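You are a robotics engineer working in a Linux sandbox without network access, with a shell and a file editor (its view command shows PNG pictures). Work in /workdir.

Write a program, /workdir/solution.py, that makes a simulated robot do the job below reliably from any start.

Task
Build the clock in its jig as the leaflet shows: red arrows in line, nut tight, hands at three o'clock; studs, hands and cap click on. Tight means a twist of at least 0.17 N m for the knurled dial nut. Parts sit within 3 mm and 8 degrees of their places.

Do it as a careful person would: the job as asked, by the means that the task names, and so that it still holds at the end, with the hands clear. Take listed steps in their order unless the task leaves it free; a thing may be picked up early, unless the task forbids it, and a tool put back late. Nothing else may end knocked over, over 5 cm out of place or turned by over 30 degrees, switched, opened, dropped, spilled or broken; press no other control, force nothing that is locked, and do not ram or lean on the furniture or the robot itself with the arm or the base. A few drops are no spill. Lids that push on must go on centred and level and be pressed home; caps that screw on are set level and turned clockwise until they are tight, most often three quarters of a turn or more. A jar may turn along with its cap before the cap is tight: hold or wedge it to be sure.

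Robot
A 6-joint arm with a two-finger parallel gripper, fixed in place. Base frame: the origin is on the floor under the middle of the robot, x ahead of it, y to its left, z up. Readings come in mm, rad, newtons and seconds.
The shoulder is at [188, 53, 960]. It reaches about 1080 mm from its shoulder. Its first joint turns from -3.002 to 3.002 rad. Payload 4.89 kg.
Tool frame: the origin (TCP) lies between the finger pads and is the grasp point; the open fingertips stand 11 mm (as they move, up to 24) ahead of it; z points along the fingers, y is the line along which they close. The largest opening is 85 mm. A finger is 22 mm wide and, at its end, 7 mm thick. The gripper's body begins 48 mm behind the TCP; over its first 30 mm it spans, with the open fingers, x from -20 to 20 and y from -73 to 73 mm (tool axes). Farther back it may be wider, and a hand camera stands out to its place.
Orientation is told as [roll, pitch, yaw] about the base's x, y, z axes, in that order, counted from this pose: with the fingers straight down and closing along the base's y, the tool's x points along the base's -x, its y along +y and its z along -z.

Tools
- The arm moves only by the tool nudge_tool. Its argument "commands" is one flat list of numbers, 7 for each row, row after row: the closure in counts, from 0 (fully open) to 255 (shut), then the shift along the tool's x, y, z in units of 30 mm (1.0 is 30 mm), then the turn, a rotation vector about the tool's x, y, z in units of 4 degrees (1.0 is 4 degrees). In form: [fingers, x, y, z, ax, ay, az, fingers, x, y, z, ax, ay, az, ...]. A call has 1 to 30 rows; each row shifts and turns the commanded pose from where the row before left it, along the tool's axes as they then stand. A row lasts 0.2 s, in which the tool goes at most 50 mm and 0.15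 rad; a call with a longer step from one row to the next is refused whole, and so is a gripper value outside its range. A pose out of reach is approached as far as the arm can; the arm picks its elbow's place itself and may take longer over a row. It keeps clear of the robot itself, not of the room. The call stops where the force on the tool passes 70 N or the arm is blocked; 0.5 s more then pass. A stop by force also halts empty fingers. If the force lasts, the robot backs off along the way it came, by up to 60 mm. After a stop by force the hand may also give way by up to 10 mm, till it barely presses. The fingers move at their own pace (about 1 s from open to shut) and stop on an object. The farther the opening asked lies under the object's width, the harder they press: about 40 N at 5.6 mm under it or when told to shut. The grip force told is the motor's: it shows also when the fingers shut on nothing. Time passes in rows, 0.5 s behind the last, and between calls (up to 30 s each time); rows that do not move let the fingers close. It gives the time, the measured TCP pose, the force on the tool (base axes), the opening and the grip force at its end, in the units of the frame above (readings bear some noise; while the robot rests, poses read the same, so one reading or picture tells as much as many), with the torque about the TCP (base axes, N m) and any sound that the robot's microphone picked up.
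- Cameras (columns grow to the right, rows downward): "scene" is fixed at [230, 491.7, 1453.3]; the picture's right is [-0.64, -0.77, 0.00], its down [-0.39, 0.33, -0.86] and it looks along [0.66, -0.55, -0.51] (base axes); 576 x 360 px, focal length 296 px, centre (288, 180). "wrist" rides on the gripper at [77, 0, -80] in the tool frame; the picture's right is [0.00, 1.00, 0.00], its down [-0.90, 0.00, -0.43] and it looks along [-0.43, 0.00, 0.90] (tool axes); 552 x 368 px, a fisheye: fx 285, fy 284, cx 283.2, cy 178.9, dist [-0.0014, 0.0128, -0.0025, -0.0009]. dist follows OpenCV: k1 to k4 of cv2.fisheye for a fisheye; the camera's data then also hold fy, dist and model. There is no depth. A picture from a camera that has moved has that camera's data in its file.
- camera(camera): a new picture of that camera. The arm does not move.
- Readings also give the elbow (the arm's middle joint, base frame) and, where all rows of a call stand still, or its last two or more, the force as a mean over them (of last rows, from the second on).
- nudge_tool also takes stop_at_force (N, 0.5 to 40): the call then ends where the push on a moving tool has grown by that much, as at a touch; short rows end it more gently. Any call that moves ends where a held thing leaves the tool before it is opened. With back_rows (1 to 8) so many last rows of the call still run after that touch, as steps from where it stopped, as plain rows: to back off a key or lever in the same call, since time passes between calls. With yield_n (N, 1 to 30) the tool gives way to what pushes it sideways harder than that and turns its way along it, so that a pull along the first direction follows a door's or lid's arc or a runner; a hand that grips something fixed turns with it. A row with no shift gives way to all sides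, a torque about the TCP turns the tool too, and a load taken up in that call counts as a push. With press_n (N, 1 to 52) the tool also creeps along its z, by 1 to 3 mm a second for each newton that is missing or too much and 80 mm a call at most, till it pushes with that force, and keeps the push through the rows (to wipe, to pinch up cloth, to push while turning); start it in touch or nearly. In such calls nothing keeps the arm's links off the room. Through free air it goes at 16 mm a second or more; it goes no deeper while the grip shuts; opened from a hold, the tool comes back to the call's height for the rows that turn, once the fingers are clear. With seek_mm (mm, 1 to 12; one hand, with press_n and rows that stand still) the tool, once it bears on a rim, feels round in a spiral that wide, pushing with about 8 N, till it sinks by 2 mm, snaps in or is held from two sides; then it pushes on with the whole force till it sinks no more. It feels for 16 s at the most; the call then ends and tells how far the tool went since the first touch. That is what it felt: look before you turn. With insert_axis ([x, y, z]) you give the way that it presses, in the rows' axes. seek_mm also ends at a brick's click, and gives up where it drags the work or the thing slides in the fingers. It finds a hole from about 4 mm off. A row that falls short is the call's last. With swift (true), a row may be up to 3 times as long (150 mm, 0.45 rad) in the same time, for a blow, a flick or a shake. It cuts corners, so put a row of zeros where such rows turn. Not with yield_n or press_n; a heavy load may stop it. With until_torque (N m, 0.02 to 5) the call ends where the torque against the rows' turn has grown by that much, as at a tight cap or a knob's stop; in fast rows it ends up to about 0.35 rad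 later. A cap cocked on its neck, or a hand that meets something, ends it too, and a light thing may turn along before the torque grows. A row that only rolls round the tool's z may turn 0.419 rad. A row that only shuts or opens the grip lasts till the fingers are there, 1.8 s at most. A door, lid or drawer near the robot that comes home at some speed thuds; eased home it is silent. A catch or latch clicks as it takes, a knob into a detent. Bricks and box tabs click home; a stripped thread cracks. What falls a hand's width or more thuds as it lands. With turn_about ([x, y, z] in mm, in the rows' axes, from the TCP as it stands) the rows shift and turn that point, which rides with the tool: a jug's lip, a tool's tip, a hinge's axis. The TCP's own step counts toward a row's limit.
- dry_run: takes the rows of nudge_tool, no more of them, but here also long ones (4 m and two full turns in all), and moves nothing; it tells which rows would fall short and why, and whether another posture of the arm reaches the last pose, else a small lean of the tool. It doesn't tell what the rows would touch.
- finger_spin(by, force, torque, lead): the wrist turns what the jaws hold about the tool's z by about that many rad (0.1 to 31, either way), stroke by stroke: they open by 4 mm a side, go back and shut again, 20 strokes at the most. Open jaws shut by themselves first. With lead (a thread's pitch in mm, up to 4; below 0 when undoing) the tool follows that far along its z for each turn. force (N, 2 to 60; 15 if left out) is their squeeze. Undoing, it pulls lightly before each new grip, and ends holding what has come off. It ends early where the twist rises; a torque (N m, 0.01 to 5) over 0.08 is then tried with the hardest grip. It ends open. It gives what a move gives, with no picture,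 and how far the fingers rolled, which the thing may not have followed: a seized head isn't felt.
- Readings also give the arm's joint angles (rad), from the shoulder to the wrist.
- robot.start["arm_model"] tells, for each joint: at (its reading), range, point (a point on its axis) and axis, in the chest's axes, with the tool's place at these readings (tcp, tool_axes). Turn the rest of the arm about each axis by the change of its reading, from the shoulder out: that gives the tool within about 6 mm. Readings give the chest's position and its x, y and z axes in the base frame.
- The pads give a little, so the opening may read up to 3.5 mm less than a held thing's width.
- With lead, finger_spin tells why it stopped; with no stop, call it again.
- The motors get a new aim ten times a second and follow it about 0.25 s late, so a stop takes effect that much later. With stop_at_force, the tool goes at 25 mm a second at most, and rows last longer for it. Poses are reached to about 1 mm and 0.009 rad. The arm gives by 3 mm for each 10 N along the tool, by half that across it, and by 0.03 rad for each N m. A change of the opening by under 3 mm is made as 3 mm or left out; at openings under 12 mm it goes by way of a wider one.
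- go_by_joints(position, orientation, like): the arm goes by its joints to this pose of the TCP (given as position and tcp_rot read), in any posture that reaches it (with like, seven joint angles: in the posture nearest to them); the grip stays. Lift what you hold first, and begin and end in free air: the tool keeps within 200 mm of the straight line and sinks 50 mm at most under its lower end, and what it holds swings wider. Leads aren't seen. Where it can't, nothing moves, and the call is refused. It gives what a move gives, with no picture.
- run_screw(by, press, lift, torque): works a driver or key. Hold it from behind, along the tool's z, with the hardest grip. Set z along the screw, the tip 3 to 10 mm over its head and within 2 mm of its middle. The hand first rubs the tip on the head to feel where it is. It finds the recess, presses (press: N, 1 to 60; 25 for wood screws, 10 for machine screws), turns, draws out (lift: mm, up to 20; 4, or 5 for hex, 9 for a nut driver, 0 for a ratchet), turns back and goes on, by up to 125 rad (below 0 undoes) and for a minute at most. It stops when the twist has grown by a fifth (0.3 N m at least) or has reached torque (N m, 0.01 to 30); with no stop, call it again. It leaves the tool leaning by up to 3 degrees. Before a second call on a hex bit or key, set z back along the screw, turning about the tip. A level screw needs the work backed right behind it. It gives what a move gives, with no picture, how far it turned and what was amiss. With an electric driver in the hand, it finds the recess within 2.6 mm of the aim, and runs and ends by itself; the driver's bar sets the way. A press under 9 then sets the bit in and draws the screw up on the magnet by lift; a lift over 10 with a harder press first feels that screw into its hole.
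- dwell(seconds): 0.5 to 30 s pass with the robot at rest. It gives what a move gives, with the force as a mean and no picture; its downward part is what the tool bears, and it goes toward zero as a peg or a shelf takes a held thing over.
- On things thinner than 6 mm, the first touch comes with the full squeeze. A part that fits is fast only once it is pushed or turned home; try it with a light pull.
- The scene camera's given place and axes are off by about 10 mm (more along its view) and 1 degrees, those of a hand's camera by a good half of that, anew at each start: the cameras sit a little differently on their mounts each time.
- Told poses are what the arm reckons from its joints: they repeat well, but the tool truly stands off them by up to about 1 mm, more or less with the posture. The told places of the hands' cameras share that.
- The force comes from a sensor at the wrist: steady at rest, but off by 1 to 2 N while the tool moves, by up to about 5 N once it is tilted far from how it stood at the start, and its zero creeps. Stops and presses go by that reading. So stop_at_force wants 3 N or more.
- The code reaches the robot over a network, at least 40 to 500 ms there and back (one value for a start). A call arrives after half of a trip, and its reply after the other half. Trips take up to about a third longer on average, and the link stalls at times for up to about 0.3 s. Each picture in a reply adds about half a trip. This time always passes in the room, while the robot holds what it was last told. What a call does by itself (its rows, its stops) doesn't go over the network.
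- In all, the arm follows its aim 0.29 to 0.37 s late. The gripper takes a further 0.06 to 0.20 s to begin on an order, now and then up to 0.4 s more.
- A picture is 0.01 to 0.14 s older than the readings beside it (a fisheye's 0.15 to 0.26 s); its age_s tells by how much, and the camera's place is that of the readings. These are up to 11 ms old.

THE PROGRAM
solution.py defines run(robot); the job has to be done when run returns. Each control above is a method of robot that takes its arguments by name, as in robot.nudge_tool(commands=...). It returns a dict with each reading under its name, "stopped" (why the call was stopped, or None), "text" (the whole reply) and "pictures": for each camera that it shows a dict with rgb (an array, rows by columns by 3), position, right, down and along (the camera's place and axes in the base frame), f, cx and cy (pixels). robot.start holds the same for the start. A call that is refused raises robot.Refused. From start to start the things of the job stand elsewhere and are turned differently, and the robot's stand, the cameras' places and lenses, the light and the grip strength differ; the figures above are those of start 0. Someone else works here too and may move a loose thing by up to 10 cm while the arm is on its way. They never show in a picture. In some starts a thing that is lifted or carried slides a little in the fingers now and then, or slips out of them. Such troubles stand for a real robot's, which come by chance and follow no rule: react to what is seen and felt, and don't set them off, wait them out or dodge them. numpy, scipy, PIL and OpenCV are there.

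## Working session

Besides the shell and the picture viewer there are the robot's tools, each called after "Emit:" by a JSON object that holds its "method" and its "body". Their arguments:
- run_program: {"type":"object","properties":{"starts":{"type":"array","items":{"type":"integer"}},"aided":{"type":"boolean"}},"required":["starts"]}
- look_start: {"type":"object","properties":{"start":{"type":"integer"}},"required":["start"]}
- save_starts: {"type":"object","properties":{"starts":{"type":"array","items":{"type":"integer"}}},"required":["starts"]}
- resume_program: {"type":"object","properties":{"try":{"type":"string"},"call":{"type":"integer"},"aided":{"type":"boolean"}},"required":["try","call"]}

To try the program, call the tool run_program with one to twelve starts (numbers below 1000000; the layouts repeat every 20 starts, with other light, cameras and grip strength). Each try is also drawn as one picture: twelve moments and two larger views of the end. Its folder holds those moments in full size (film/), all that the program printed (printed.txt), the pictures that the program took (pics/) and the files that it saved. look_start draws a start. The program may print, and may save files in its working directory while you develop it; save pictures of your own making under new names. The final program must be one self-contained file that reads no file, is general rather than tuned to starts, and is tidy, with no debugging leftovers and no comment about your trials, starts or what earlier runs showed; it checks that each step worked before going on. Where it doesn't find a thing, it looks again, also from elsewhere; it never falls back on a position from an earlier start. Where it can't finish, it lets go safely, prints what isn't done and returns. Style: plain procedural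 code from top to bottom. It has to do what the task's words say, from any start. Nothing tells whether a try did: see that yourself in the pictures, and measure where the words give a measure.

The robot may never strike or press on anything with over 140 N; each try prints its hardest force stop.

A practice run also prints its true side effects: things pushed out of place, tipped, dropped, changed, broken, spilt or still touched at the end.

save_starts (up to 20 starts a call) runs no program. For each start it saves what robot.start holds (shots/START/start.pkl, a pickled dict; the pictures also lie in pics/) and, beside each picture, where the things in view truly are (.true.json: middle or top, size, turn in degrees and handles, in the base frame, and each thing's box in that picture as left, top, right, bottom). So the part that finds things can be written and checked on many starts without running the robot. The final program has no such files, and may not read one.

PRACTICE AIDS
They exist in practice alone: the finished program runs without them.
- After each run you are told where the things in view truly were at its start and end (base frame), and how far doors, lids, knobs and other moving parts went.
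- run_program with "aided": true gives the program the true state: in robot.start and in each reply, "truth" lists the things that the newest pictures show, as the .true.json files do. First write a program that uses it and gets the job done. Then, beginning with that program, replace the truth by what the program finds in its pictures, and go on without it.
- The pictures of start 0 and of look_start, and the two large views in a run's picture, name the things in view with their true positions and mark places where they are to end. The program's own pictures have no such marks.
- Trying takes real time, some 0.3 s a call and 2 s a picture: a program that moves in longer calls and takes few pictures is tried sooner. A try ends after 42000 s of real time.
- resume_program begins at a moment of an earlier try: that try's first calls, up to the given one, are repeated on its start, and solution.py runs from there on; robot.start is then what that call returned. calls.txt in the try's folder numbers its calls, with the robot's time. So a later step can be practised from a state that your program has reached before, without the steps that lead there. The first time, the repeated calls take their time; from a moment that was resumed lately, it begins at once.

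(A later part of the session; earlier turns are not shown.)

```bash
cd /workdir && ls runs/034* && cat lg.sh && grep -n "hanger" runs/034_start233/log.txt | head -40
```

```text
runs/034_start230:
calls.txt
ck00.pkl
ck01.pkl
ck02.pkl
ck03.pkl
ck04.pkl
ck05.pkl
ck06.pkl
ck07.pkl
ck08.pkl
ckR1016.pkl
ckR1179.pkl
ckR1339.pkl
ckR1503.pkl
ckR183.pkl
ckR246.pkl
ckR504.pkl
ckR684.pkl
ckR851.pkl
film
film.png
log.txt
pics
printed.txt
solution.py
v0003_00.pkl
v0006_00.pkl
v0009_00.pkl
v0012_00.pkl
v0015_00.pkl
v0018_00.pkl
v0021_00.pkl
v0024_00.pkl
v0027_00.pkl
v0030_00.pkl
v0033_00.pkl
v0036_00.pkl
v0039_00.pkl
v0042_00.pkl
v0045_00.pkl
v0048_00.pkl
v0051_00.pkl
v0054_00.pkl
v0057_00.pkl
v0060_00.pkl
v0063_00.pkl
v0066_00.pkl
v0069_00.pkl
v0072_00.pkl
v0075_00.pkl
v0078_00.pkl
v0081_00.pkl
v0084_00.pkl
v0087_00.pkl
v0090_00.pkl
v0093_00.pkl
v0096_00.pkl
v0099_00.pkl
v0102_00.pkl
v0105_00.pkl
v0108_00.pkl
v0111_00.pkl
v0114_00.pkl
v0117_00.pkl
v0120_00.pkl
v0123_00.pkl
v0126_00.pkl
v0129_00.pkl
v0132_00.pkl
v0135_00.pkl
v0138_00.pkl
v0141_00.pkl
v0144_00.pkl
v0147_00.pkl
v0150_00.pkl
v0153_00.pkl
v0156_00.pkl
v0159_00.pkl
v0162_00.pkl
v0165_00.pkl
v0168_00.pkl
v0171_00.pkl
v0175_01.pkl
v0180_01.pkl
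v0189_01.pkl
v0192_01.pkl
v0195_01.pkl
v0198_01.pkl
v0201_01.pkl
v0205_01.pkl
v0210_01.pkl
v0213_01.pkl
v0216_01.pkl
v0219_01.pkl
v0222_01.pkl
v0229_01.pkl
v0232_01.pkl
v0237_02.pkl
v0243_02.pkl
v0252_02.pkl
v0255_02.pkl
v0258_02.pkl
v0261_02.pkl
v0264_02.pkl
v0267_02.pkl
v0270_02.pkl
v0274_02.pkl
v0287_02.pkl
v0290_02.pkl
v0293_02.pkl
v0297_02.pkl
v0303_02.pkl
v0306_02.pkl
v0309_02.pkl
v0312_02.pkl
v0315_02.pkl
v0323_02.pkl
v0326_02.pkl
v0329_03.pkl
v0332_03.pkl
v0335_03.pkl
v0338_03.pkl
v0341_03.pkl
v0344_03.pkl
v0347_03.pkl
v0350_03.pkl
v0353_03.pkl
v0356_03.pkl
v0362_04.pkl
v0369_04.pkl
v0373_04.pkl
v0376_04.pkl
v0379_04.pkl
v0382_04.pkl
v0390_04.pkl
v0393_04.pkl
v0397_05.pkl
v0402_05.pkl
v0405_05.pkl
v0408_05.pkl
v0411_05.pkl
v0419_05.pkl
v0422_05.pkl
v0426_06.pkl
v0444_06.pkl
v0447_06.pkl
v0451_07.pkl
v0456_07.pkl
v0459_07.pkl
v0462_07.pkl
v0465_07.pkl
v0468_07.pkl
v0476_07.pkl
v0479_07.pkl
v0483_07.pkl
v0495_08.pkl
v0501_08.pkl
v0510_08.pkl
v0513_08.pkl
v0516_08.pkl
v0519_08.pkl
v0522_08.pkl
v0525_08.pkl
v0528_08.pkl
v0532_08.pkl
v0544_08.pkl
v0547_08.pkl
v0550_08.pkl
v0554_08.pkl
v0566_08.pkl
v0569_08.pkl
v0572_08.pkl
v0576_08.pkl
v0587_08.pkl
v0590_08.pkl
v0593_08.pkl
v0597_08.pkl
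v0610_08.pkl
v0613_08.pkl
v0616_08.pkl
v0620_08.pkl
v0632_08.pkl
v0635_08.pkl
v0638_08.pkl
v0642_08.pkl
v0655_08.pkl
v0658_08.pkl
v0661_08.pkl
v0665_08.pkl
v0678_08.pkl
v0681_08.pkl
v0684_08.pkl
v0689_08.pkl
v0692_08.pkl
v0696_08.pkl
v0708_08.pkl
v0711_08.pkl
v0714_08.pkl
v0718_08.pkl
v0730_08.pkl
v0733_08.pkl
v0736_08.pkl
v0740_08.pkl
v0753_08.pkl
v0756_08.pkl
v0759_08.pkl
v0763_08.pkl
v0776_08.pkl
v0779_08.pkl
v0782_08.pkl
v0786_08.pkl
v0799_08.pkl
v0802_08.pkl
v0805_08.pkl
v0809_08.pkl
v0822_08.pkl
v0825_08.pkl
v0828_08.pkl
v0832_08.pkl
v0845_08.pkl
v0848_08.pkl
v0851_08.pkl
v0856_08.pkl
v0859_08.pkl
v0863_08.pkl
v0876_08.pkl
v0879_08.pkl
v0882_08.pkl
v0886_08.pkl
v0898_08.pkl
v0901_08.pkl
v0904_08.pkl
v0908_08.pkl
v0921_08.pkl
v0924_08.pkl
v0927_08.pkl
v0931_08.pkl
v0944_08.pkl
v0947_08.pkl
v0950_08.pkl
v0954_08.pkl
v0967_08.pkl
v0970_08.pkl
v0973_08.pkl
v0977_08.pkl
v0988_08.pkl
v0991_08.pkl
v0994_08.pkl
v0998_08.pkl
v1010_08.pkl
v1013_08.pkl
v1016_08.pkl
v1021_08.pkl
v1024_08.pkl
v1028_08.pkl
v1040_08.pkl
v1043_08.pkl
v1046_08.pkl
v1050_08.pkl
v1063_08.pkl
v1066_08.pkl
v1069_08.pkl
v1073_08.pkl
v1085_08.pkl
v1088_08.pkl
v1091_08.pkl
v1095_08.pkl
v1107_08.pkl
v1110_08.pkl
v1113_08.pkl
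v1117_08.pkl
v1128_08.pkl
v1131_08.pkl
v1134_08.pkl
v1138_08.pkl
v1150_08.pkl
v1153_08.pkl
v1156_08.pkl
v1160_08.pkl
v1173_08.pkl
v1176_08.pkl
v1179_08.pkl
v1184_08.pkl
v1187_08.pkl
v1191_08.pkl
v1202_08.pkl
v1205_08.pkl
v1208_08.pkl
v1212_08.pkl
v1223_08.pkl
v1226_08.pkl
v1229_08.pkl
v1233_08.pkl
v1244_08.pkl
v1247_08.pkl
v1250_08.pkl
v1254_08.pkl
v1267_08.pkl
v1270_08.pkl
v1273_08.pkl
v1277_08.pkl
v1290_08.pkl
v1293_08.pkl
v1296_08.pkl
v1300_08.pkl
v1312_08.pkl
v1315_08.pkl
v1318_08.pkl
v1322_08.pkl
v1333_08.pkl
v1336_08.pkl
v1339_08.pkl
v1344_08.pkl
v1347_08.pkl
v1351_08.pkl
v1363_08.pkl
v1366_08.pkl
v1369_08.pkl
v1373_08.pkl
v1385_08.pkl
v1388_08.pkl
v1391_08.pkl
v1395_08.pkl
v1408_08.pkl
v1411_08.pkl
v1414_08.pkl
v1418_08.pkl
v1429_08.pkl
v1432_08.pkl
v1435_08.pkl
v1439_08.pkl
v1451_08.pkl
v1454_08.pkl
v1457_08.pkl
v1461_08.pkl
v1474_08.pkl
v1477_08.pkl
v1480_08.pkl
v1484_08.pkl
v1497_08.pkl
v1500_08.pkl
v1503_08.pkl
v1508_08.pkl
v1511_08.pkl
v1515_08.pkl
v1528_08.pkl
v1531_08.pkl
v1534_08.pkl
v1538_08.pkl
v1551_08.pkl
v1554_08.pkl
v1557_08.pkl
v1561_08.pkl
v1573_08.pkl
v1576_08.pkl
v1579_08.pkl
v1583_08.pkl
v1595_08.pkl
v1598_08.pkl
v1601_08.pkl
v1605_08.pkl
v1617_08.pkl
v1620_08.pkl
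v1623_08.pkl
v1627_08.pkl
v1640_08.pkl
v1643_08.pkl
v1646_08.pkl
v1650_08.pkl
v1663_08.pkl
v1666_08.pkl
v1669_08.pkl

runs/034_start231:
calls.txt
ck00.pkl
ck01.pkl
ck02.pkl
ckR210.pkl
ckR242.pkl
ckR270.pkl
ckR338.pkl
film
film.png
log.txt
pics
printed.txt
solution.py
v0003_00.pkl
v0006_00.pkl
v0009_00.pkl
v0012_00.pkl
v0015_00.pkl
v0018_00.pkl
v0021_00.pkl
v0024_00.pkl
v0027_00.pkl
v0030_00.pkl
v0033_00.pkl
v0036_00.pkl
v0039_00.pkl
v0042_00.pkl
v0045_00.pkl
v0048_00.pkl
v0051_00.pkl
v0054_00.pkl
v0057_00.pkl
v0060_00.pkl
v0063_00.pkl
v0066_00.pkl
v0069_00.pkl
v0072_00.pkl
v0075_00.pkl
v0078_00.pkl
v0081_00.pkl
v0084_00.pkl
v0087_00.pkl
v0090_00.pkl
v0093_00.pkl
v0096_00.pkl
v0099_00.pkl
v0102_00.pkl
v0105_00.pkl
v0108_00.pkl
v0111_00.pkl
v0114_00.pkl
v0117_00.pkl
v0120_00.pkl
v0123_00.pkl
v0126_00.pkl
v0129_00.pkl
v0132_00.pkl
v0135_00.pkl
v0138_00.pkl
v0141_00.pkl
v0144_00.pkl
v0147_00.pkl
v0150_00.pkl
v0153_00.pkl
v0156_00.pkl
v0159_00.pkl
v0162_00.pkl
v0165_00.pkl
v0168_00.pkl
v0171_00.pkl
v0175_01.pkl
v0181_01.pkl
v0190_01.pkl
v0193_01.pkl
v0196_01.pkl
v0200_01.pkl
v0206_01.pkl
v0216_01.pkl
v0219_01.pkl
v0222_01.pkl
v0225_01.pkl
v0228_01.pkl
v0231_01.pkl
v0234_01.pkl
v0238_01.pkl
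v0248_01.pkl
v0251_01.pkl
v0254_01.pkl
v0257_01.pkl
v0260_01.pkl
v0264_01.pkl
v0269_01.pkl
v0276_01.pkl
v0279_01.pkl
v0282_01.pkl
v0285_01.pkl
v0288_01.pkl
v0291_01.pkl
v0294_01.pkl
v0298_01.pkl
v0303_01.pkl
v0306_01.pkl
v0309_01.pkl
v0312_01.pkl
v0315_01.pkl
v0322_01.pkl
v0325_01.pkl
v0329_02.pkl
v0335_02.pkl
v0344_02.pkl
v0347_02.pkl
v0350_02.pkl
v0353_02.pkl
v0356_02.pkl
v0359_02.pkl
v0362_02.pkl
v0365_02.pkl
v0368_02.pkl
v0371_02.pkl
v0374_02.pkl
v0377_02.pkl
v0380_02.pkl
v0383_02.pkl
v0386_02.pkl
v0389_02.pkl
v0392_02.pkl
v0395_02.pkl
v0398_02.pkl
v0401_02.pkl
v0404_02.pkl
v0407_02.pkl
v0410_02.pkl
v0413_02.pkl
v0416_02.pkl
v0419_02.pkl
v0422_02.pkl
v0425_02.pkl
v0428_02.pkl
v0431_02.pkl
v0434_02.pkl
v0437_02.pkl
v0440_02.pkl
v0443_02.pkl
v0446_02.pkl
v0449_02.pkl
v0452_02.pkl
v0455_02.pkl
v0458_02.pkl
v0461_02.pkl
v0464_02.pkl
v0467_02.pkl
v0470_02.pkl
v0473_02.pkl
v0476_02.pkl
v0479_02.pkl
v0483_02.pkl
v0486_02.pkl
v0489_02.pkl
v0492_02.pkl
v0495_02.pkl
v0498_02.pkl
v0501_02.pkl
v0504_02.pkl
v0507_02.pkl
v0510_02.pkl
v0513_02.pkl
v0516_02.pkl
v0519_02.pkl
v0522_02.pkl
v0525_02.pkl
v0528_02.pkl
v0531_02.pkl
v0534_02.pkl
v0537_02.pkl
v0540_02.pkl
v0543_02.pkl
v0546_02.pkl
v0549_02.pkl
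v0552_02.pkl
v0555_02.pkl
v0558_02.pkl
v0561_02.pkl
v0564_02.pkl
v0568_02.pkl
v0571_02.pkl
v0574_02.pkl
v0577_02.pkl
v0580_02.pkl
v0583_02.pkl
v0586_02.pkl
v0589_02.pkl
v0592_02.pkl
v0595_02.pkl
v0598_02.pkl
v0601_02.pkl
v0604_02.pkl
v0607_02.pkl

runs/034_start233:
calls.txt
ck00.pkl
ck01.pkl
ck02.pkl
ckR226.pkl
ckR292.pkl
ckR323.pkl
ckR354.pkl
ckR378.pkl
ckR401.pkl
ckR424.pkl
ckR447.pkl
film
film.png
log.txt
pics
printed.txt
solution.py
v0003_00.pkl
v0006_00.pkl
v0009_00.pkl
v0012_00.pkl
v0015_00.pkl
v0018_00.pkl
v0021_00.pkl
v0024_00.pkl
v0027_00.pkl
v0030_00.pkl
v0033_00.pkl
v0036_00.pkl
v0039_00.pkl
v0042_00.pkl
v0045_00.pkl
v0048_00.pkl
v0051_00.pkl
v0054_00.pkl
v0057_00.pkl
v0060_00.pkl
v0063_00.pkl
v0066_00.pkl
v0069_00.pkl
v0072_00.pkl
v0075_00.pkl
v0078_00.pkl
v0081_00.pkl
v0084_00.pkl
v0087_00.pkl
v0090_00.pkl
v0093_00.pkl
v0096_00.pkl
v0099_00.pkl
v0102_00.pkl
v0105_00.pkl
v0108_00.pkl
v0111_00.pkl
v0114_00.pkl
v0117_00.pkl
v0120_00.pkl
v0123_00.pkl
v0126_00.pkl
v0129_00.pkl
v0132_00.pkl
v0135_00.pkl
v0138_00.pkl
v0141_00.pkl
v0144_00.pkl
v0147_00.pkl
v0150_00.pkl
v0153_00.pkl
v0156_00.pkl
v0159_00.pkl
v0162_00.pkl
v0165_00.pkl
v0168_00.pkl
v0171_00.pkl
v0175_01.pkl
v0186_01.pkl
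v0189_01.pkl
v0192_01.pkl
v0196_01.pkl
v0208_01.pkl
v0211_01.pkl
v0214_01.pkl
v0218_01.pkl
v0223_01.pkl
v0232_01.pkl
v0235_01.pkl
v0238_01.pkl
v0241_01.pkl
v0244_01.pkl
v0247_01.pkl
v0250_01.pkl
v0254_01.pkl
v0260_01.pkl
v0263_01.pkl
v0266_01.pkl
v0269_01.pkl
v0272_01.pkl
v0280_01.pkl
v0283_01.pkl
v0288_02.pkl
v0298_02.pkl
v0301_02.pkl
v0304_02.pkl
v0307_02.pkl
v0310_02.pkl
v0313_02.pkl
v0316_02.pkl
v0320_02.pkl
v0329_02.pkl
v0332_02.pkl
v0335_02.pkl
v0338_02.pkl
v0341_02.pkl
v0344_02.pkl
v0347_02.pkl
v0351_02.pkl
v0360_02.pkl
v0363_02.pkl
v0366_02.pkl
v0369_02.pkl
v0372_02.pkl
v0375_02.pkl
v0378_02.pkl
v0383_02.pkl
v0386_02.pkl
v0389_02.pkl
v0392_02.pkl
v0395_02.pkl
v0398_02.pkl
v0401_02.pkl
v0406_02.pkl
v0409_02.pkl
v0412_02.pkl
v0415_02.pkl
v0418_02.pkl
v0421_02.pkl
v0424_02.pkl
v0429_02.pkl
v0432_02.pkl
v0435_02.pkl
v0438_02.pkl
v0441_02.pkl
v0444_02.pkl
v0447_02.pkl
v0452_02.pkl
v0455_02.pkl
v0458_02.pkl
v0461_02.pkl
v0464_02.pkl
v0467_02.pkl
v0470_02.pkl

runs/034_start234:
calls.txt
ck00.pkl
ck01.pkl
ck02.pkl
ck03.pkl
ck04.pkl
ck05.pkl
ck06.pkl
ck07.pkl
ckR1173.pkl
ckR1334.pkl
ckR252.pkl
ckR471.pkl
ckR657.pkl
ckR820.pkl
ckR981.pkl
ckR993.pkl
film
film.png
log.txt
pics
printed.txt
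solution.py
v0003_00.pkl
v0006_00.pkl
v0009_00.pkl
v0012_00.pkl
v0015_00.pkl
v0018_00.pkl
v0021_00.pkl
v0024_00.pkl
v0027_00.pkl
v0030_00.pkl
v0033_00.pkl
v0036_00.pkl
v0039_00.pkl
v0042_00.pkl
v0045_00.pkl
v0048_00.pkl
v0051_00.pkl
v0054_00.pkl
v0057_00.pkl
v0060_00.pkl
v0063_00.pkl
v0066_00.pkl
v0069_00.pkl
v0072_00.pkl
v0075_00.pkl
v0078_00.pkl
v0081_00.pkl
v0084_00.pkl
v0087_00.pkl
v0090_00.pkl
v0093_00.pkl
v0096_00.pkl
v0099_00.pkl
v0102_00.pkl
v0105_00.pkl
v0108_00.pkl
v0111_00.pkl
v0114_00.pkl
v0117_00.pkl
v0120_00.pkl
v0123_00.pkl
v0126_00.pkl
v0129_00.pkl
v0132_00.pkl
v0135_00.pkl
v0138_00.pkl
v0141_00.pkl
v0144_00.pkl
v0147_00.pkl
v0150_00.pkl
v0153_00.pkl
v0156_00.pkl
v0159_00.pkl
v0162_00.pkl
v0165_00.pkl
v0168_00.pkl
v0171_00.pkl
v0175_01.pkl
v0186_01.pkl
v0189_01.pkl
v0192_01.pkl
v0196_01.pkl
v0209_01.pkl
v0212_01.pkl
v0215_01.pkl
v0219_01.pkl
v0224_01.pkl
v0233_01.pkl
v0236_01.pkl
v0239_01.pkl
v0243_01.pkl
v0249_01.pkl
v0258_01.pkl
v0261_01.pkl
v0264_01.pkl
v0267_01.pkl
v0270_01.pkl
v0274_01.pkl
v0280_01.pkl
v0283_01.pkl
v0286_01.pkl
v0289_01.pkl
v0292_01.pkl
v0302_01.pkl
v0305_01.pkl
v0309_02.pkl
v0315_02.pkl
v0318_02.pkl
v0321_02.pkl
v0324_02.pkl
v0327_02.pkl
v0335_02.pkl
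v0338_02.pkl
v0341_03.pkl
v0344_03.pkl
v0347_03.pkl
v0350_03.pkl
v0353_03.pkl
v0356_03.pkl
v0359_03.pkl
v0362_03.pkl
v0365_03.pkl
v0370_04.pkl
v0378_04.pkl
v0381_04.pkl
v0384_04.pkl
v0387_04.pkl
v0390_04.pkl
v0398_04.pkl
v0401_04.pkl
v0405_05.pkl
v0411_05.pkl
v0414_05.pkl
v0417_05.pkl
v0420_05.pkl
v0423_05.pkl
v0431_05.pkl
v0434_05.pkl
v0438_06.pkl
v0455_06.pkl
v0458_06.pkl
v0462_07.pkl
v0468_07.pkl
v0477_07.pkl
v0480_07.pkl
v0483_07.pkl
v0486_07.pkl
v0489_07.pkl
v0492_07.pkl
v0495_07.pkl
v0498_07.pkl
v0501_07.pkl
v0505_07.pkl
v0518_07.pkl
v0521_07.pkl
v0524_07.pkl
v0528_07.pkl
v0539_07.pkl
v0542_07.pkl
v0545_07.pkl
v0549_07.pkl
v0561_07.pkl
v0564_07.pkl
v0567_07.pkl
v0571_07.pkl
v0582_07.pkl
v0585_07.pkl
v0588_07.pkl
v0592_07.pkl
v0605_07.pkl
v0608_07.pkl
v0611_07.pkl
v0615_07.pkl
v0628_07.pkl
v0631_07.pkl
v0634_07.pkl
v0638_07.pkl
v0651_07.pkl
v0654_07.pkl
v0657_07.pkl
v0662_07.pkl
v0665_07.pkl
v0669_07.pkl
v0682_07.pkl
v0685_07.pkl
v0688_07.pkl
v0692_07.pkl
v0705_07.pkl
v0708_07.pkl
v0711_07.pkl
v0715_07.pkl
v0727_07.pkl
v0730_07.pkl
v0733_07.pkl
v0737_07.pkl
v0749_07.pkl
v0752_07.pkl
v0755_07.pkl
v0759_07.pkl
v0771_07.pkl
v0774_07.pkl
v0777_07.pkl
v0781_07.pkl
v0792_07.pkl
v0795_07.pkl
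v0798_07.pkl
v0802_07.pkl
v0814_07.pkl
v0817_07.pkl
v0820_07.pkl
v0825_07.pkl
v0828_07.pkl
v0832_07.pkl
v0844_07.pkl
v0847_07.pkl
v0850_07.pkl
v0854_07.pkl
v0866_07.pkl
v0869_07.pkl
v0872_07.pkl
v0876_07.pkl
v0888_07.pkl
v0891_07.pkl
v0894_07.pkl
v0898_07.pkl
v0909_07.pkl
v0912_07.pkl
v0915_07.pkl
v0919_07.pkl
v0931_07.pkl
v0934_07.pkl
v0937_07.pkl
v0941_07.pkl
v0953_07.pkl
v0956_07.pkl
v0959_07.pkl
v0963_07.pkl
v0975_07.pkl
v0978_07.pkl
v0981_07.pkl
v0986_07.pkl
v0989_07.pkl
v0993_07.pkl
v0999_07.pkl
v1002_07.pkl
v1005_07.pkl
v1008_07.pkl
v1011_07.pkl
v1014_07.pkl
v1017_07.pkl
v1021_07.pkl
v1034_07.pkl
v1037_07.pkl
v1040_07.pkl
v1044_07.pkl
v1056_07.pkl
v1059_07.pkl
v1062_07.pkl
v1066_07.pkl
v1079_07.pkl
v1082_07.pkl
v1085_07.pkl
v1089_07.pkl
v1101_07.pkl
v1104_07.pkl
v1107_07.pkl
v1111_07.pkl
v1123_07.pkl
v1126_07.pkl
v1129_07.pkl
v1133_07.pkl
v1145_07.pkl
v1148_07.pkl
v1151_07.pkl
v1155_07.pkl
v1167_07.pkl
v1170_07.pkl
v1173_07.pkl
v1178_07.pkl
v1181_07.pkl
v1185_07.pkl
v1198_07.pkl
v1201_07.pkl
v1204_07.pkl
v1208_07.pkl
v1219_07.pkl
v1222_07.pkl
v1225_07.pkl
v1229_07.pkl
v1242_07.pkl
v1245_07.pkl
v1248_07.pkl
v1252_07.pkl
v1263_07.pkl
v1266_07.pkl
v1269_07.pkl
v1273_07.pkl
v1285_07.pkl
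v1288_07.pkl
v1291_07.pkl
v1295_07.pkl
v1307_07.pkl
v1310_07.pkl
v1313_07.pkl
v1317_07.pkl
v1328_07.pkl
v1331_07.pkl
v1334_07.pkl
v1339_07.pkl
v1342_07.pkl
v1346_07.pkl
v1358_07.pkl
v1361_07.pkl
v1364_07.pkl
v1368_07.pkl
v1380_07.pkl
v1383_07.pkl
v1386_07.pkl
v1390_07.pkl
v1403_07.pkl
v1406_07.pkl
v1409_07.pkl
v1413_07.pkl
v1424_07.pkl
v1427_07.pkl
v1430_07.pkl
v1434_07.pkl
v1445_07.pkl
v1448_07.pkl
v1451_07.pkl
v1455_07.pkl
v1467_07.pkl
v1470_07.pkl
v1473_07.pkl
v1477_07.pkl
v1490_07.pkl
v1493_07.pkl
v1496_07.pkl

runs/034_start235:
calls.txt
ck00.pkl
ck01.pkl
ck02.pkl
ck03.pkl
ck04.pkl
ck05.pkl
ck06.pkl
ck07.pkl
ck08.pkl
ck09.pkl
ck10.pkl
ck11.pkl
ck12.pkl
ck13.pkl
ck14.pkl
ck15.pkl
ckR1036.pkl
ckR1106.pkl
ckR576.pkl
ckR944.pkl
film
film.png
log.txt
pics
printed.txt
solution.py
v0003_00.pkl
v0006_00.pkl
v0009_00.pkl
v0012_00.pkl
v0015_00.pkl
v0018_00.pkl
v0021_00.pkl
v0024_00.pkl
v0027_00.pkl
v0030_00.pkl
v0033_00.pkl
v0036_00.pkl
v0039_00.pkl
v0042_00.pkl
v0045_00.pkl
v0048_00.pkl
v0051_00.pkl
v0054_00.pkl
v0057_00.pkl
v0060_00.pkl
v0063_00.pkl
v0066_00.pkl
v0069_00.pkl
v0072_00.pkl
v0075_00.pkl
v0078_00.pkl
v0081_00.pkl
v0084_00.pkl
v0087_00.pkl
v0090_00.pkl
v0093_00.pkl
v0096_00.pkl
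v0099_00.pkl
v0102_00.pkl
v0105_00.pkl
v0108_00.pkl
v0111_00.pkl
v0114_00.pkl
v0117_00.pkl
v0120_00.pkl
v0123_00.pkl
v0126_00.pkl
v0129_00.pkl
v0132_00.pkl
v0135_00.pkl
v0138_00.pkl
v0141_00.pkl
v0144_00.pkl
v0147_00.pkl
v0150_00.pkl
v0153_00.pkl
v0156_00.pkl
v0159_00.pkl
v0162_00.pkl
v0165_00.pkl
v0168_00.pkl
v0171_00.pkl
v0175_01.pkl
v0181_01.pkl
v0184_01.pkl
v0187_01.pkl
v0190_01.pkl
v0193_01.pkl
v0200_01.pkl
v0203_01.pkl
v0207_02.pkl
v0212_02.pkl
v0215_02.pkl
v0218_02.pkl
v0221_02.pkl
v0224_02.pkl
v0232_02.pkl
v0235_02.pkl
v0238_03.pkl
v0241_03.pkl
v0244_03.pkl
v0247_03.pkl
v0250_03.pkl
v0253_03.pkl
v0256_03.pkl
v0259_03.pkl
v0262_03.pkl
v0265_03.pkl
v0274_04.pkl
v0282_04.pkl
< truncated lines 1185-1611 >
...07.pkl
v0735_07.pkl
v0748_07.pkl
v0751_07.pkl
v0754_07.pkl
v0758_07.pkl
v0769_07.pkl
v0772_07.pkl
v0775_07.pkl
v0779_07.pkl
v0791_07.pkl
v0794_07.pkl
v0797_07.pkl
v0801_07.pkl
v0813_07.pkl
v0816_07.pkl
v0819_07.pkl
v0823_07.pkl
v0836_07.pkl
v0839_07.pkl
v0842_07.pkl
v0847_07.pkl
v0850_07.pkl
v0854_07.pkl
v0867_07.pkl
v0870_07.pkl
v0873_07.pkl
v0877_07.pkl
v0889_07.pkl
v0892_07.pkl
v0895_07.pkl
v0899_07.pkl
v0911_07.pkl
v0914_07.pkl
v0917_07.pkl
v0921_07.pkl
v0932_07.pkl
v0935_07.pkl
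v0938_07.pkl
v0942_07.pkl
v0954_07.pkl
v0957_07.pkl
v0960_07.pkl
v0964_07.pkl
v0976_07.pkl
v0979_07.pkl
v0982_07.pkl
v0986_07.pkl
v0997_07.pkl
v1000_07.pkl
v1003_07.pkl
v1008_07.pkl
v1011_07.pkl
v1015_07.pkl
v1028_07.pkl
v1031_07.pkl
v1034_07.pkl
v1038_07.pkl
v1050_07.pkl
v1053_07.pkl
v1056_07.pkl
v1060_07.pkl
v1072_07.pkl
v1075_07.pkl
v1078_07.pkl
v1082_07.pkl
v1093_07.pkl
v1096_07.pkl
v1099_07.pkl
v1103_07.pkl
v1116_07.pkl
v1119_07.pkl
v1122_07.pkl
v1126_07.pkl
v1137_07.pkl
v1140_07.pkl
v1143_07.pkl
v1147_07.pkl
v1158_07.pkl
v1161_07.pkl
v1164_07.pkl
v1169_07.pkl
v1172_07.pkl
v1176_07.pkl
v1189_07.pkl
v1192_07.pkl
v1195_07.pkl
v1199_07.pkl
v1211_07.pkl
v1214_07.pkl
v1217_07.pkl
v1221_07.pkl
v1232_07.pkl
v1235_07.pkl
v1238_07.pkl
v1242_07.pkl
v1255_07.pkl
v1258_07.pkl
v1261_07.pkl
v1265_07.pkl
v1277_07.pkl
v1280_07.pkl
v1283_07.pkl
v1287_07.pkl
v1300_07.pkl
v1303_07.pkl
v1306_07.pkl
v1310_07.pkl
v1323_07.pkl
v1326_07.pkl
v1329_07.pkl
v1334_07.pkl
v1337_07.pkl
v1341_07.pkl
v1352_07.pkl
v1355_07.pkl
v1358_07.pkl
v1362_07.pkl
v1374_07.pkl
v1377_07.pkl
v1380_07.pkl
v1384_07.pkl
v1396_07.pkl
v1399_07.pkl
v1402_07.pkl
v1406_07.pkl
v1418_07.pkl
v1421_07.pkl
v1424_07.pkl
v1428_07.pkl
v1441_07.pkl
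v1444_07.pkl
v1447_07.pkl
v1451_07.pkl
v1464_07.pkl
v1467_07.pkl
v1470_07.pkl
v1474_07.pkl
v1486_07.pkl
v1489_07.pkl
v1492_07.pkl
v1497_07.pkl
v1500_07.pkl
v1504_07.pkl
v1515_07.pkl
v1518_07.pkl
v1521_07.pkl
v1525_07.pkl
v1537_07.pkl
v1540_07.pkl
v1543_07.pkl
v1547_07.pkl
v1559_07.pkl
v1562_07.pkl
v1565_07.pkl
v1569_07.pkl
v1580_07.pkl
v1583_07.pkl
v1586_07.pkl
v1590_07.pkl
v1603_07.pkl
v1606_07.pkl
v1609_07.pkl
v1613_07.pkl
v1625_07.pkl
v1628_07.pkl
v1631_07.pkl
v1635_07.pkl
v1648_07.pkl
v1651_07.pkl
v1654_07.pkl
v1659_07.pkl
v1662_07.pkl
v1666_07.pkl
v1678_07.pkl
v1681_07.pkl
v1684_07.pkl
v1688_07.pkl
v1699_07.pkl
v1702_07.pkl
v1705_07.pkl
v1709_07.pkl
v1721_07.pkl
v1724_07.pkl
v1727_07.pkl
v1731_07.pkl
v1742_07.pkl
v1745_07.pkl
v1748_07.pkl
v1752_07.pkl
v1763_07.pkl
v1766_07.pkl
v1769_07.pkl
v1773_07.pkl
v1785_07.pkl
v1788_07.pkl
v1791_07.pkl
v1795_07.pkl
v1806_07.pkl
v1809_07.pkl
v1812_07.pkl
v1817_07.pkl
v1820_07.pkl
v1824_07.pkl
v1835_07.pkl
v1838_07.pkl
v1841_07.pkl
v1845_07.pkl
v1857_07.pkl
v1860_07.pkl
v1863_07.pkl
v1867_07.pkl
v1879_07.pkl
v1882_07.pkl
v1885_07.pkl
v1889_07.pkl
v1901_07.pkl
v1904_07.pkl
v1907_07.pkl
v1911_07.pkl
v1923_07.pkl
v1926_07.pkl
v1929_07.pkl
v1933_07.pkl
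v1946_07.pkl
v1949_07.pkl
v1952_07.pkl
v1956_07.pkl
v1969_07.pkl
v1972_07.pkl
v1975_07.pkl

runs/034_start238:
calls.txt
ck00.pkl
ck01.pkl
ck02.pkl
ck03.pkl
ck04.pkl
ck05.pkl
ck06.pkl
ck07.pkl
ck08.pkl
ck09.pkl
ck10.pkl
ck11.pkl
ck12.pkl
ck13.pkl
ck14.pkl
ck15.pkl
ckR1048.pkl
ckR1139.pkl
ckR569.pkl
ckR830.pkl
ckR977.pkl
film
film.png
log.txt
pics
printed.txt
solution.py
v0003_00.pkl
v0006_00.pkl
v0009_00.pkl
v0012_00.pkl
v0015_00.pkl
v0018_00.pkl
v0021_00.pkl
v0024_00.pkl
v0027_00.pkl
v0030_00.pkl
v0033_00.pkl
v0036_00.pkl
v0039_00.pkl
v0042_00.pkl
v0045_00.pkl
v0048_00.pkl
v0051_00.pkl
v0054_00.pkl
v0057_00.pkl
v0060_00.pkl
v0063_00.pkl
v0066_00.pkl
v0069_00.pkl
v0072_00.pkl
v0075_00.pkl
v0078_00.pkl
v0081_00.pkl
v0084_00.pkl
v0087_00.pkl
v0090_00.pkl
v0093_00.pkl
v0096_00.pkl
v0099_00.pkl
v0102_00.pkl
v0105_00.pkl
v0108_00.pkl
v0111_00.pkl
v0114_00.pkl
v0117_00.pkl
v0120_00.pkl
v0123_00.pkl
v0126_00.pkl
v0129_00.pkl
v0132_00.pkl
v0135_00.pkl
v0138_00.pkl
v0141_00.pkl
v0144_00.pkl
v0147_00.pkl
v0150_00.pkl
v0153_00.pkl
v0156_00.pkl
v0159_00.pkl
v0162_00.pkl
v0165_00.pkl
v0168_00.pkl
v0171_00.pkl
v0175_01.pkl
v0186_01.pkl
v0189_01.pkl
v0192_01.pkl
v0196_01.pkl
v0202_01.pkl
v0205_01.pkl
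v0208_01.pkl
v0211_01.pkl
v0214_01.pkl
v0222_01.pkl
v0225_01.pkl
v0229_02.pkl
v0235_02.pkl
v0238_02.pkl
v0241_02.pkl
v0244_02.pkl
v0252_02.pkl
v0255_02.pkl
v0258_03.pkl
v0261_03.pkl
v0264_03.pkl
v0267_03.pkl
v0270_03.pkl
v0273_03.pkl
v0276_03.pkl
v0279_03.pkl
v0282_03.pkl
v0285_03.pkl
v0290_04.pkl
v0298_04.pkl
v0302_04.pkl
v0305_04.pkl
v0308_04.pkl
v0311_04.pkl
v0319_04.pkl
v0322_04.pkl
v0326_05.pkl
v0332_05.pkl
v0335_05.pkl
v0338_05.pkl
v0341_05.pkl
v0344_05.pkl
v0352_05.pkl
v0355_05.pkl
v0359_06.pkl
v0377_06.pkl
v0380_06.pkl
v0384_07.pkl
v0390_07.pkl
v0394_07.pkl
v0397_07.pkl
v0400_07.pkl
v0403_07.pkl
v0411_07.pkl
v0414_07.pkl
v0418_07.pkl
v0430_08.pkl
v0436_08.pkl
v0440_08.pkl
v0443_08.pkl
v0446_08.pkl
v0449_08.pkl
v0457_08.pkl
v0460_08.pkl
v0464_08.pkl
v0476_09.pkl
v0482_09.pkl
v0486_09.pkl
v0489_09.pkl
v0492_09.pkl
v0495_09.pkl
v0502_09.pkl
v0505_09.pkl
v0509_09.pkl
v0519_10.pkl
v0525_10.pkl
v0529_10.pkl
v0532_10.pkl
v0535_10.pkl
v0542_10.pkl
v0545_10.pkl
v0549_10.pkl
v0561_11.pkl
v0566_11.pkl
v0575_11.pkl
v0578_11.pkl
v0581_11.pkl
v0584_11.pkl
v0587_11.pkl
v0590_11.pkl
v0593_11.pkl
v0596_11.pkl
v0599_11.pkl
v0602_11.pkl
v0605_11.pkl
v0608_11.pkl
v0611_11.pkl
v0614_11.pkl
v0617_11.pkl
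v0620_11.pkl
v0623_11.pkl
v0626_11.pkl
v0629_11.pkl
v0632_11.pkl
v0635_11.pkl
v0638_11.pkl
v0641_11.pkl
v0644_11.pkl
v0647_11.pkl
v0650_11.pkl
v0653_11.pkl
v0656_11.pkl
v0659_11.pkl
v0662_11.pkl
v0665_11.pkl
v0668_11.pkl
v0671_11.pkl
v0674_11.pkl
v0677_11.pkl
v0680_11.pkl
v0683_11.pkl
v0686_11.pkl
v0689_11.pkl
v0692_11.pkl
v0695_11.pkl
v0698_11.pkl
v0701_11.pkl
v0704_11.pkl
v0707_11.pkl
v0710_11.pkl
v0713_11.pkl
v0717_11.pkl
v0720_11.pkl
v0723_11.pkl
v0726_11.pkl
v0729_11.pkl
v0732_11.pkl
v0735_11.pkl
v0738_11.pkl
v0741_11.pkl
v0744_11.pkl
v0747_11.pkl
v0750_11.pkl
v0753_11.pkl
v0756_11.pkl
v0759_11.pkl
v0762_11.pkl
v0765_11.pkl
v0768_11.pkl
v0771_11.pkl
v0774_11.pkl
v0777_11.pkl
v0780_11.pkl
v0783_11.pkl
v0786_11.pkl
v0789_11.pkl
v0792_11.pkl
v0795_11.pkl
v0798_11.pkl
v0801_11.pkl
v0804_11.pkl
v0807_11.pkl
v0810_11.pkl
v0813_11.pkl
v0816_11.pkl
v0819_11.pkl
v0822_11.pkl
v0826_11.pkl
v0836_11.pkl
v0839_11.pkl
v0842_11.pkl
v0845_11.pkl
v0848_11.pkl
v0851_11.pkl
v0854_11.pkl
v0857_11.pkl
v0860_11.pkl
v0863_11.pkl
v0866_11.pkl
v0869_11.pkl
v0872_11.pkl
v0875_11.pkl
v0878_11.pkl
v0881_11.pkl
v0884_11.pkl
v0887_11.pkl
v0890_11.pkl
v0893_11.pkl
v0896_11.pkl
v0899_11.pkl
v0902_11.pkl
v0905_11.pkl
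v0908_11.pkl
v0913_11.pkl
v0925_11.pkl
v0928_11.pkl
v0931_11.pkl
v0935_11.pkl
v0940_11.pkl
v0943_11.pkl
v0946_11.pkl
v0949_11.pkl
v0952_11.pkl
v0961_11.pkl
v0964_11.pkl
v0968_12.pkl
v0974_12.pkl
v0983_12.pkl
v0986_12.pkl
v0989_12.pkl
v0992_12.pkl
v0995_12.pkl
v0998_12.pkl
v1001_12.pkl
v1005_12.pkl
v1011_12.pkl
v1014_12.pkl
v1017_12.pkl
v1020_12.pkl
v1023_12.pkl
v1032_12.pkl
v1035_12.pkl
v1039_13.pkl
v1045_13.pkl
v1054_13.pkl
v1057_13.pkl
v1060_13.pkl
v1063_13.pkl
v1066_13.pkl
v1069_13.pkl
v1072_13.pkl
v1075_13.pkl
v1078_13.pkl
v1082_13.pkl
v1094_13.pkl
v1097_13.pkl
v1100_13.pkl
v1104_13.pkl
v1109_13.pkl
v1112_13.pkl
v1115_13.pkl
v1118_13.pkl
v1127_13.pkl
v1130_13.pkl
v1133_14.pkl
v1136_14.pkl
v1139_14.pkl

runs/034_start239:
calls.txt
ck00.pkl
ck01.pkl
ck02.pkl
ck03.pkl
ck04.pkl
ck05.pkl
ck06.pkl
ck07.pkl
ck08.pkl
ckR1087.pkl
ckR1245.pkl
ckR1403.pkl
ckR1563.pkl
ckR318.pkl
ckR608.pkl
ckR764.pkl
ckR927.pkl
film
film.png
log.txt
pics
printed.txt
solution.py
v0003_00.pkl
v0006_00.pkl
v0009_00.pkl
v0012_00.pkl
v0015_00.pkl
v0018_00.pkl
v0021_00.pkl
v0024_00.pkl
v0027_00.pkl
v0030_00.pkl
v0033_00.pkl
v0036_00.pkl
v0039_00.pkl
v0042_00.pkl
v0045_00.pkl
v0048_00.pkl
v0051_00.pkl
v0054_00.pkl
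v0057_00.pkl
v0060_00.pkl
v0063_00.pkl
v0066_00.pkl
v0069_00.pkl
v0072_00.pkl
v0075_00.pkl
v0078_00.pkl
v0081_00.pkl
v0084_00.pkl
v0087_00.pkl
v0090_00.pkl
v0093_00.pkl
v0096_00.pkl
v0099_00.pkl
v0102_00.pkl
v0105_00.pkl
v0108_00.pkl
v0111_00.pkl
v0114_00.pkl
v0117_00.pkl
v0120_00.pkl
v0123_00.pkl
v0126_00.pkl
v0129_00.pkl
v0132_00.pkl
v0135_00.pkl
v0138_00.pkl
v0141_00.pkl
v0144_00.pkl
v0147_00.pkl
v0150_00.pkl
v0153_00.pkl
v0156_00.pkl
v0159_00.pkl
v0162_00.pkl
v0165_00.pkl
v0168_00.pkl
v0171_00.pkl
v0175_01.pkl
v0181_01.pkl
v0184_01.pkl
v0187_01.pkl
v0190_01.pkl
v0193_01.pkl
v0200_01.pkl
v0203_01.pkl
v0207_02.pkl
v0213_02.pkl
v0217_02.pkl
v0220_02.pkl
v0223_02.pkl
v0226_02.pkl
v0234_02.pkl
v0237_02.pkl
v0240_03.pkl
v0243_03.pkl
v0246_03.pkl
v0249_03.pkl
v0252_03.pkl
v0255_03.pkl
v0258_03.pkl
v0261_03.pkl
v0264_03.pkl
v0267_03.pkl
v0273_04.pkl
v0281_04.pkl
v0285_04.pkl
v0288_04.pkl
v0291_04.pkl
v0294_04.pkl
v0302_04.pkl
v0305_04.pkl
v0309_05.pkl
v0315_05.pkl
v0324_05.pkl
v0327_05.pkl
v0330_05.pkl
v0333_05.pkl
v0336_05.pkl
v0339_05.pkl
v0342_05.pkl
v0345_05.pkl
v0348_05.pkl
v0352_05.pkl
v0358_05.pkl
v0361_05.pkl
v0364_05.pkl
v0367_05.pkl
v0370_05.pkl
v0379_05.pkl
v0382_05.pkl
v0386_06.pkl
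v0406_06.pkl
v0409_06.pkl
v0413_07.pkl
v0419_07.pkl
v0422_07.pkl
v0425_07.pkl
v0428_07.pkl
v0431_07.pkl
v0439_07.pkl
v0442_07.pkl
v0446_07.pkl
v0458_08.pkl
v0470_08.pkl
v0473_08.pkl
v0476_08.pkl
v0480_08.pkl
v0493_08.pkl
v0496_08.pkl
v0499_08.pkl
v0503_08.pkl
v0516_08.pkl
v0519_08.pkl
v0522_08.pkl
v0526_08.pkl
v0538_08.pkl
v0541_08.pkl
v0544_08.pkl
v0548_08.pkl
v0559_08.pkl
v0562_08.pkl
v0565_08.pkl
v0569_08.pkl
v0580_08.pkl
v0583_08.pkl
v0586_08.pkl
v0590_08.pkl
v0602_08.pkl
v0605_08.pkl
v0608_08.pkl
v0613_08.pkl
v0616_08.pkl
v0620_08.pkl
v0632_08.pkl
v0635_08.pkl
v0638_08.pkl
v0642_08.pkl
v0653_08.pkl
v0656_08.pkl
v0659_08.pkl
v0663_08.pkl
v0674_08.pkl
v0677_08.pkl
v0680_08.pkl
v0684_08.pkl
v0695_08.pkl
v0698_08.pkl
v0701_08.pkl
v0705_08.pkl
v0716_08.pkl
v0719_08.pkl
v0722_08.pkl
v0726_08.pkl
v0737_08.pkl
v0740_08.pkl
v0743_08.pkl
v0747_08.pkl
v0758_08.pkl
v0761_08.pkl
v0764_08.pkl
v0769_08.pkl
v0772_08.pkl
v0776_08.pkl
v0788_08.pkl
v0791_08.pkl
v0794_08.pkl
v0798_08.pkl
v0810_08.pkl
v0813_08.pkl
v0816_08.pkl
v0820_08.pkl
v0832_08.pkl
v0835_08.pkl
v0838_08.pkl
v0842_08.pkl
v0855_08.pkl
v0858_08.pkl
v0861_08.pkl
v0865_08.pkl
v0877_08.pkl
v0880_08.pkl
v0883_08.pkl
v0887_08.pkl
v0899_08.pkl
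v0902_08.pkl
v0905_08.pkl
v0909_08.pkl
v0921_08.pkl
v0924_08.pkl
v0927_08.pkl
v0932_08.pkl
v0935_08.pkl
v0939_08.pkl
v0951_08.pkl
v0954_08.pkl
v0957_08.pkl
v0961_08.pkl
v0972_08.pkl
v0975_08.pkl
v0978_08.pkl
v0982_08.pkl
v0994_08.pkl
v0997_08.pkl
v1000_08.pkl
v1004_08.pkl
v1016_08.pkl
v1019_08.pkl
v1022_08.pkl
v1026_08.pkl
v1037_08.pkl
v1040_08.pkl
v1043_08.pkl
v1047_08.pkl
v1059_08.pkl
v1062_08.pkl
v1065_08.pkl
v1069_08.pkl
v1081_08.pkl
v1084_08.pkl
v1087_08.pkl
v1092_08.pkl
v1095_08.pkl
v1099_08.pkl
v1112_08.pkl
v1115_08.pkl
v1118_08.pkl
v1122_08.pkl
v1134_08.pkl
v1137_08.pkl
v1140_08.pkl
v1144_08.pkl
v1155_08.pkl
v1158_08.pkl
v1161_08.pkl
v1165_08.pkl
v1176_08.pkl
v1179_08.pkl
v1182_08.pkl
v1186_08.pkl
v1197_08.pkl
v1200_08.pkl
v1203_08.pkl
v1207_08.pkl
v1218_08.pkl
v1221_08.pkl
v1224_08.pkl
v1228_08.pkl
v1239_08.pkl
v1242_08.pkl
v1245_08.pkl
v1250_08.pkl
v1253_08.pkl
v1257_08.pkl
v1269_08.pkl
v1272_08.pkl
v1275_08.pkl
v1279_08.pkl
v1291_08.pkl
v1294_08.pkl
v1297_08.pkl
v1301_08.pkl
v1312_08.pkl
v1315_08.pkl
v1318_08.pkl
v1322_08.pkl
v1333_08.pkl
v1336_08.pkl
v1339_08.pkl
v1343_08.pkl
v1354_08.pkl
v1357_08.pkl
v1360_08.pkl
v1364_08.pkl
v1375_08.pkl
v1378_08.pkl
v1381_08.pkl
v1385_08.pkl
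v1397_08.pkl
v1400_08.pkl
v1403_08.pkl
v1408_08.pkl
v1411_08.pkl
v1415_08.pkl
v1427_08.pkl
v1430_08.pkl
v1433_08.pkl
v1437_08.pkl
v1449_08.pkl
v1452_08.pkl
v1455_08.pkl
v1459_08.pkl
v1472_08.pkl
v1475_08.pkl
v1478_08.pkl
v1482_08.pkl
v1493_08.pkl
v1496_08.pkl
v1499_08.pkl
v1503_08.pkl
v1514_08.pkl
v1517_08.pkl
v1520_08.pkl
v1524_08.pkl
v1536_08.pkl
v1539_08.pkl
v1542_08.pkl
v1546_08.pkl
v1557_08.pkl
v1560_08.pkl
v1563_08.pkl
v1568_08.pkl
v1571_08.pkl
v1575_08.pkl
v1586_08.pkl
v1589_08.pkl
v1592_08.pkl
v1596_08.pkl
v1607_08.pkl
v1610_08.pkl
v1613_08.pkl
v1617_08.pkl
v1629_08.pkl
v1632_08.pkl
v1635_08.pkl
v1639_08.pkl
v1651_08.pkl
v1654_08.pkl
v1657_08.pkl
v1661_08.pkl
v1673_08.pkl
v1676_08.pkl
v1679_08.pkl
v1683_08.pkl
v1696_08.pkl
v1699_08.pkl
v1702_08.pkl
v1706_08.pkl
v1717_08.pkl
v1720_08.pkl
v1723_08.pkl
#!/bin/bash
# lg.sh rundir fromstep tostep [all]: show the log of these steps
awk -v a=$2 -v b=$3 '/> =====/{s=$3} s>=a&&s<=b' /workdir/runs/$1/log.txt | { if [ -z "$4" ]; then grep -E "^  >|stopped|'H'|seek|spin|finge"; else grep -v dwell; fi; } | sed -E "s/ M=\[[^]]*\]//; s/nudge //; s/; the commanded pose now lies[^\"]*//; s/'stop_at_force'/saf/; s/ +/ /g; s/\[ /[/g; s/ \]/]/g" | cut -c1-220
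127:  > recognise hanger q=0.55 [ 957.44 -612.52  745.21] [ -0.  -22.7 173.6]
256:  > ===== 2 seat_part hanger 624
257:  > sits_right hanger False [ 957.44 -612.52  745.21] [ -0.  -22.7 173.6]
258:  > best_grasp hanger room -1000.0 
259:  > best_grasp hanger room 4.0 cost 2.4 exact False tool [  0.   55.  173.6]
264:  > sight_again hanger q=0.69 moved [-0.01  0.12  0.1 ] 0.3 -> [ 957.44 -612.4   745.32] [ -0.  -22.7 174. ]
290:  > recognise hanger q=0.57 [ 957.37 -612.27  745.69] [  1.1 -22.5 173.3]
291:  > sits_right hanger False [ 957.37 -612.27  745.69] [  1.1 -22.5 173.3]
292:  > best_grasp hanger room -1000.0 
293:  > best_grasp hanger room 4.0 cost 2.9 exact False tool [ -0.   45.  158.3]
297:  > sight_again hanger q=0.72 moved [ 0.13 -0.32 -0.04] 0.3 -> [ 957.5  -612.58  745.65] [  1.  -22.6 173.6]
322:  > recognise hanger q=0.55 [ 957.43 -612.32  745.15] [ -0.  -22.7 173.8]
323:  > sits_right hanger False [ 957.43 -612.32  745.15] [ -0.  -22.7 173.8]
324:  > best_grasp hanger room -1000.0 
325:  > best_grasp hanger room 4.0 cost 3.6 exact False tool [  0.  -45.  -36.2]
329:  > sight_again hanger q=0.55 moved [0.4  0.37 0.05] 0.4 -> [ 957.83 -611.95  745.2 ] [ -0.  -22.6 174.3]
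354:  > recognise hanger q=0.56 [ 959.3  -618.48  745.4 ] [   0.4  -23.6 -155. ]
355:  > sits_right hanger False [ 959.3  -618.48  745.4 ] [   0.4  -23.6 -155. ]
356:  > best_grasp hanger room -1000.0 
357:  > best_grasp hanger room -1000.0 
377:  > recognise hanger q=0.56 [ 959.09 -618.41  745.46] [   0.2  -23.6 -154.6]
378:  > sits_right hanger False [ 959.09 -618.41  745.46] [   0.2  -23.6 -154.6]
379:  > best_grasp hanger room -1000.0 
380:  > best_grasp hanger room -1000.0 
400:  > recognise hanger q=0.56 [ 959.36 -618.75  745.34] [   0.1  -23.5 -154.8]
401:  > sits_right hanger False [ 959.36 -618.75  745.34] [   0.1  -23.5 -154.8]
402:  > best_grasp hanger room -1000.0 
403:  > best_grasp hanger room -1000.0 
423:  > recognise hanger q=0.56 [ 959.35 -618.66  745.34] [   0.9  -23.2 -155.1]
424:  > sits_right hanger False [ 959.35 -618.66  745.34] [   0.9  -23.2 -155.1]
425:  > best_grasp hanger room -1000.0 
426:  > best_grasp hanger room -1000.0 
446:  > recognise hanger q=0.58 [ 959.38 -618.66  745.41] [   0.3  -23.4 -155.1]
447:  > sits_right hanger False [ 959.38 -618.66  745.41] [   0.3  -23.4 -155.1]
448:  > best_grasp hanger room -1000.0 
449:  > best_grasp hanger room -1000.0 
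```

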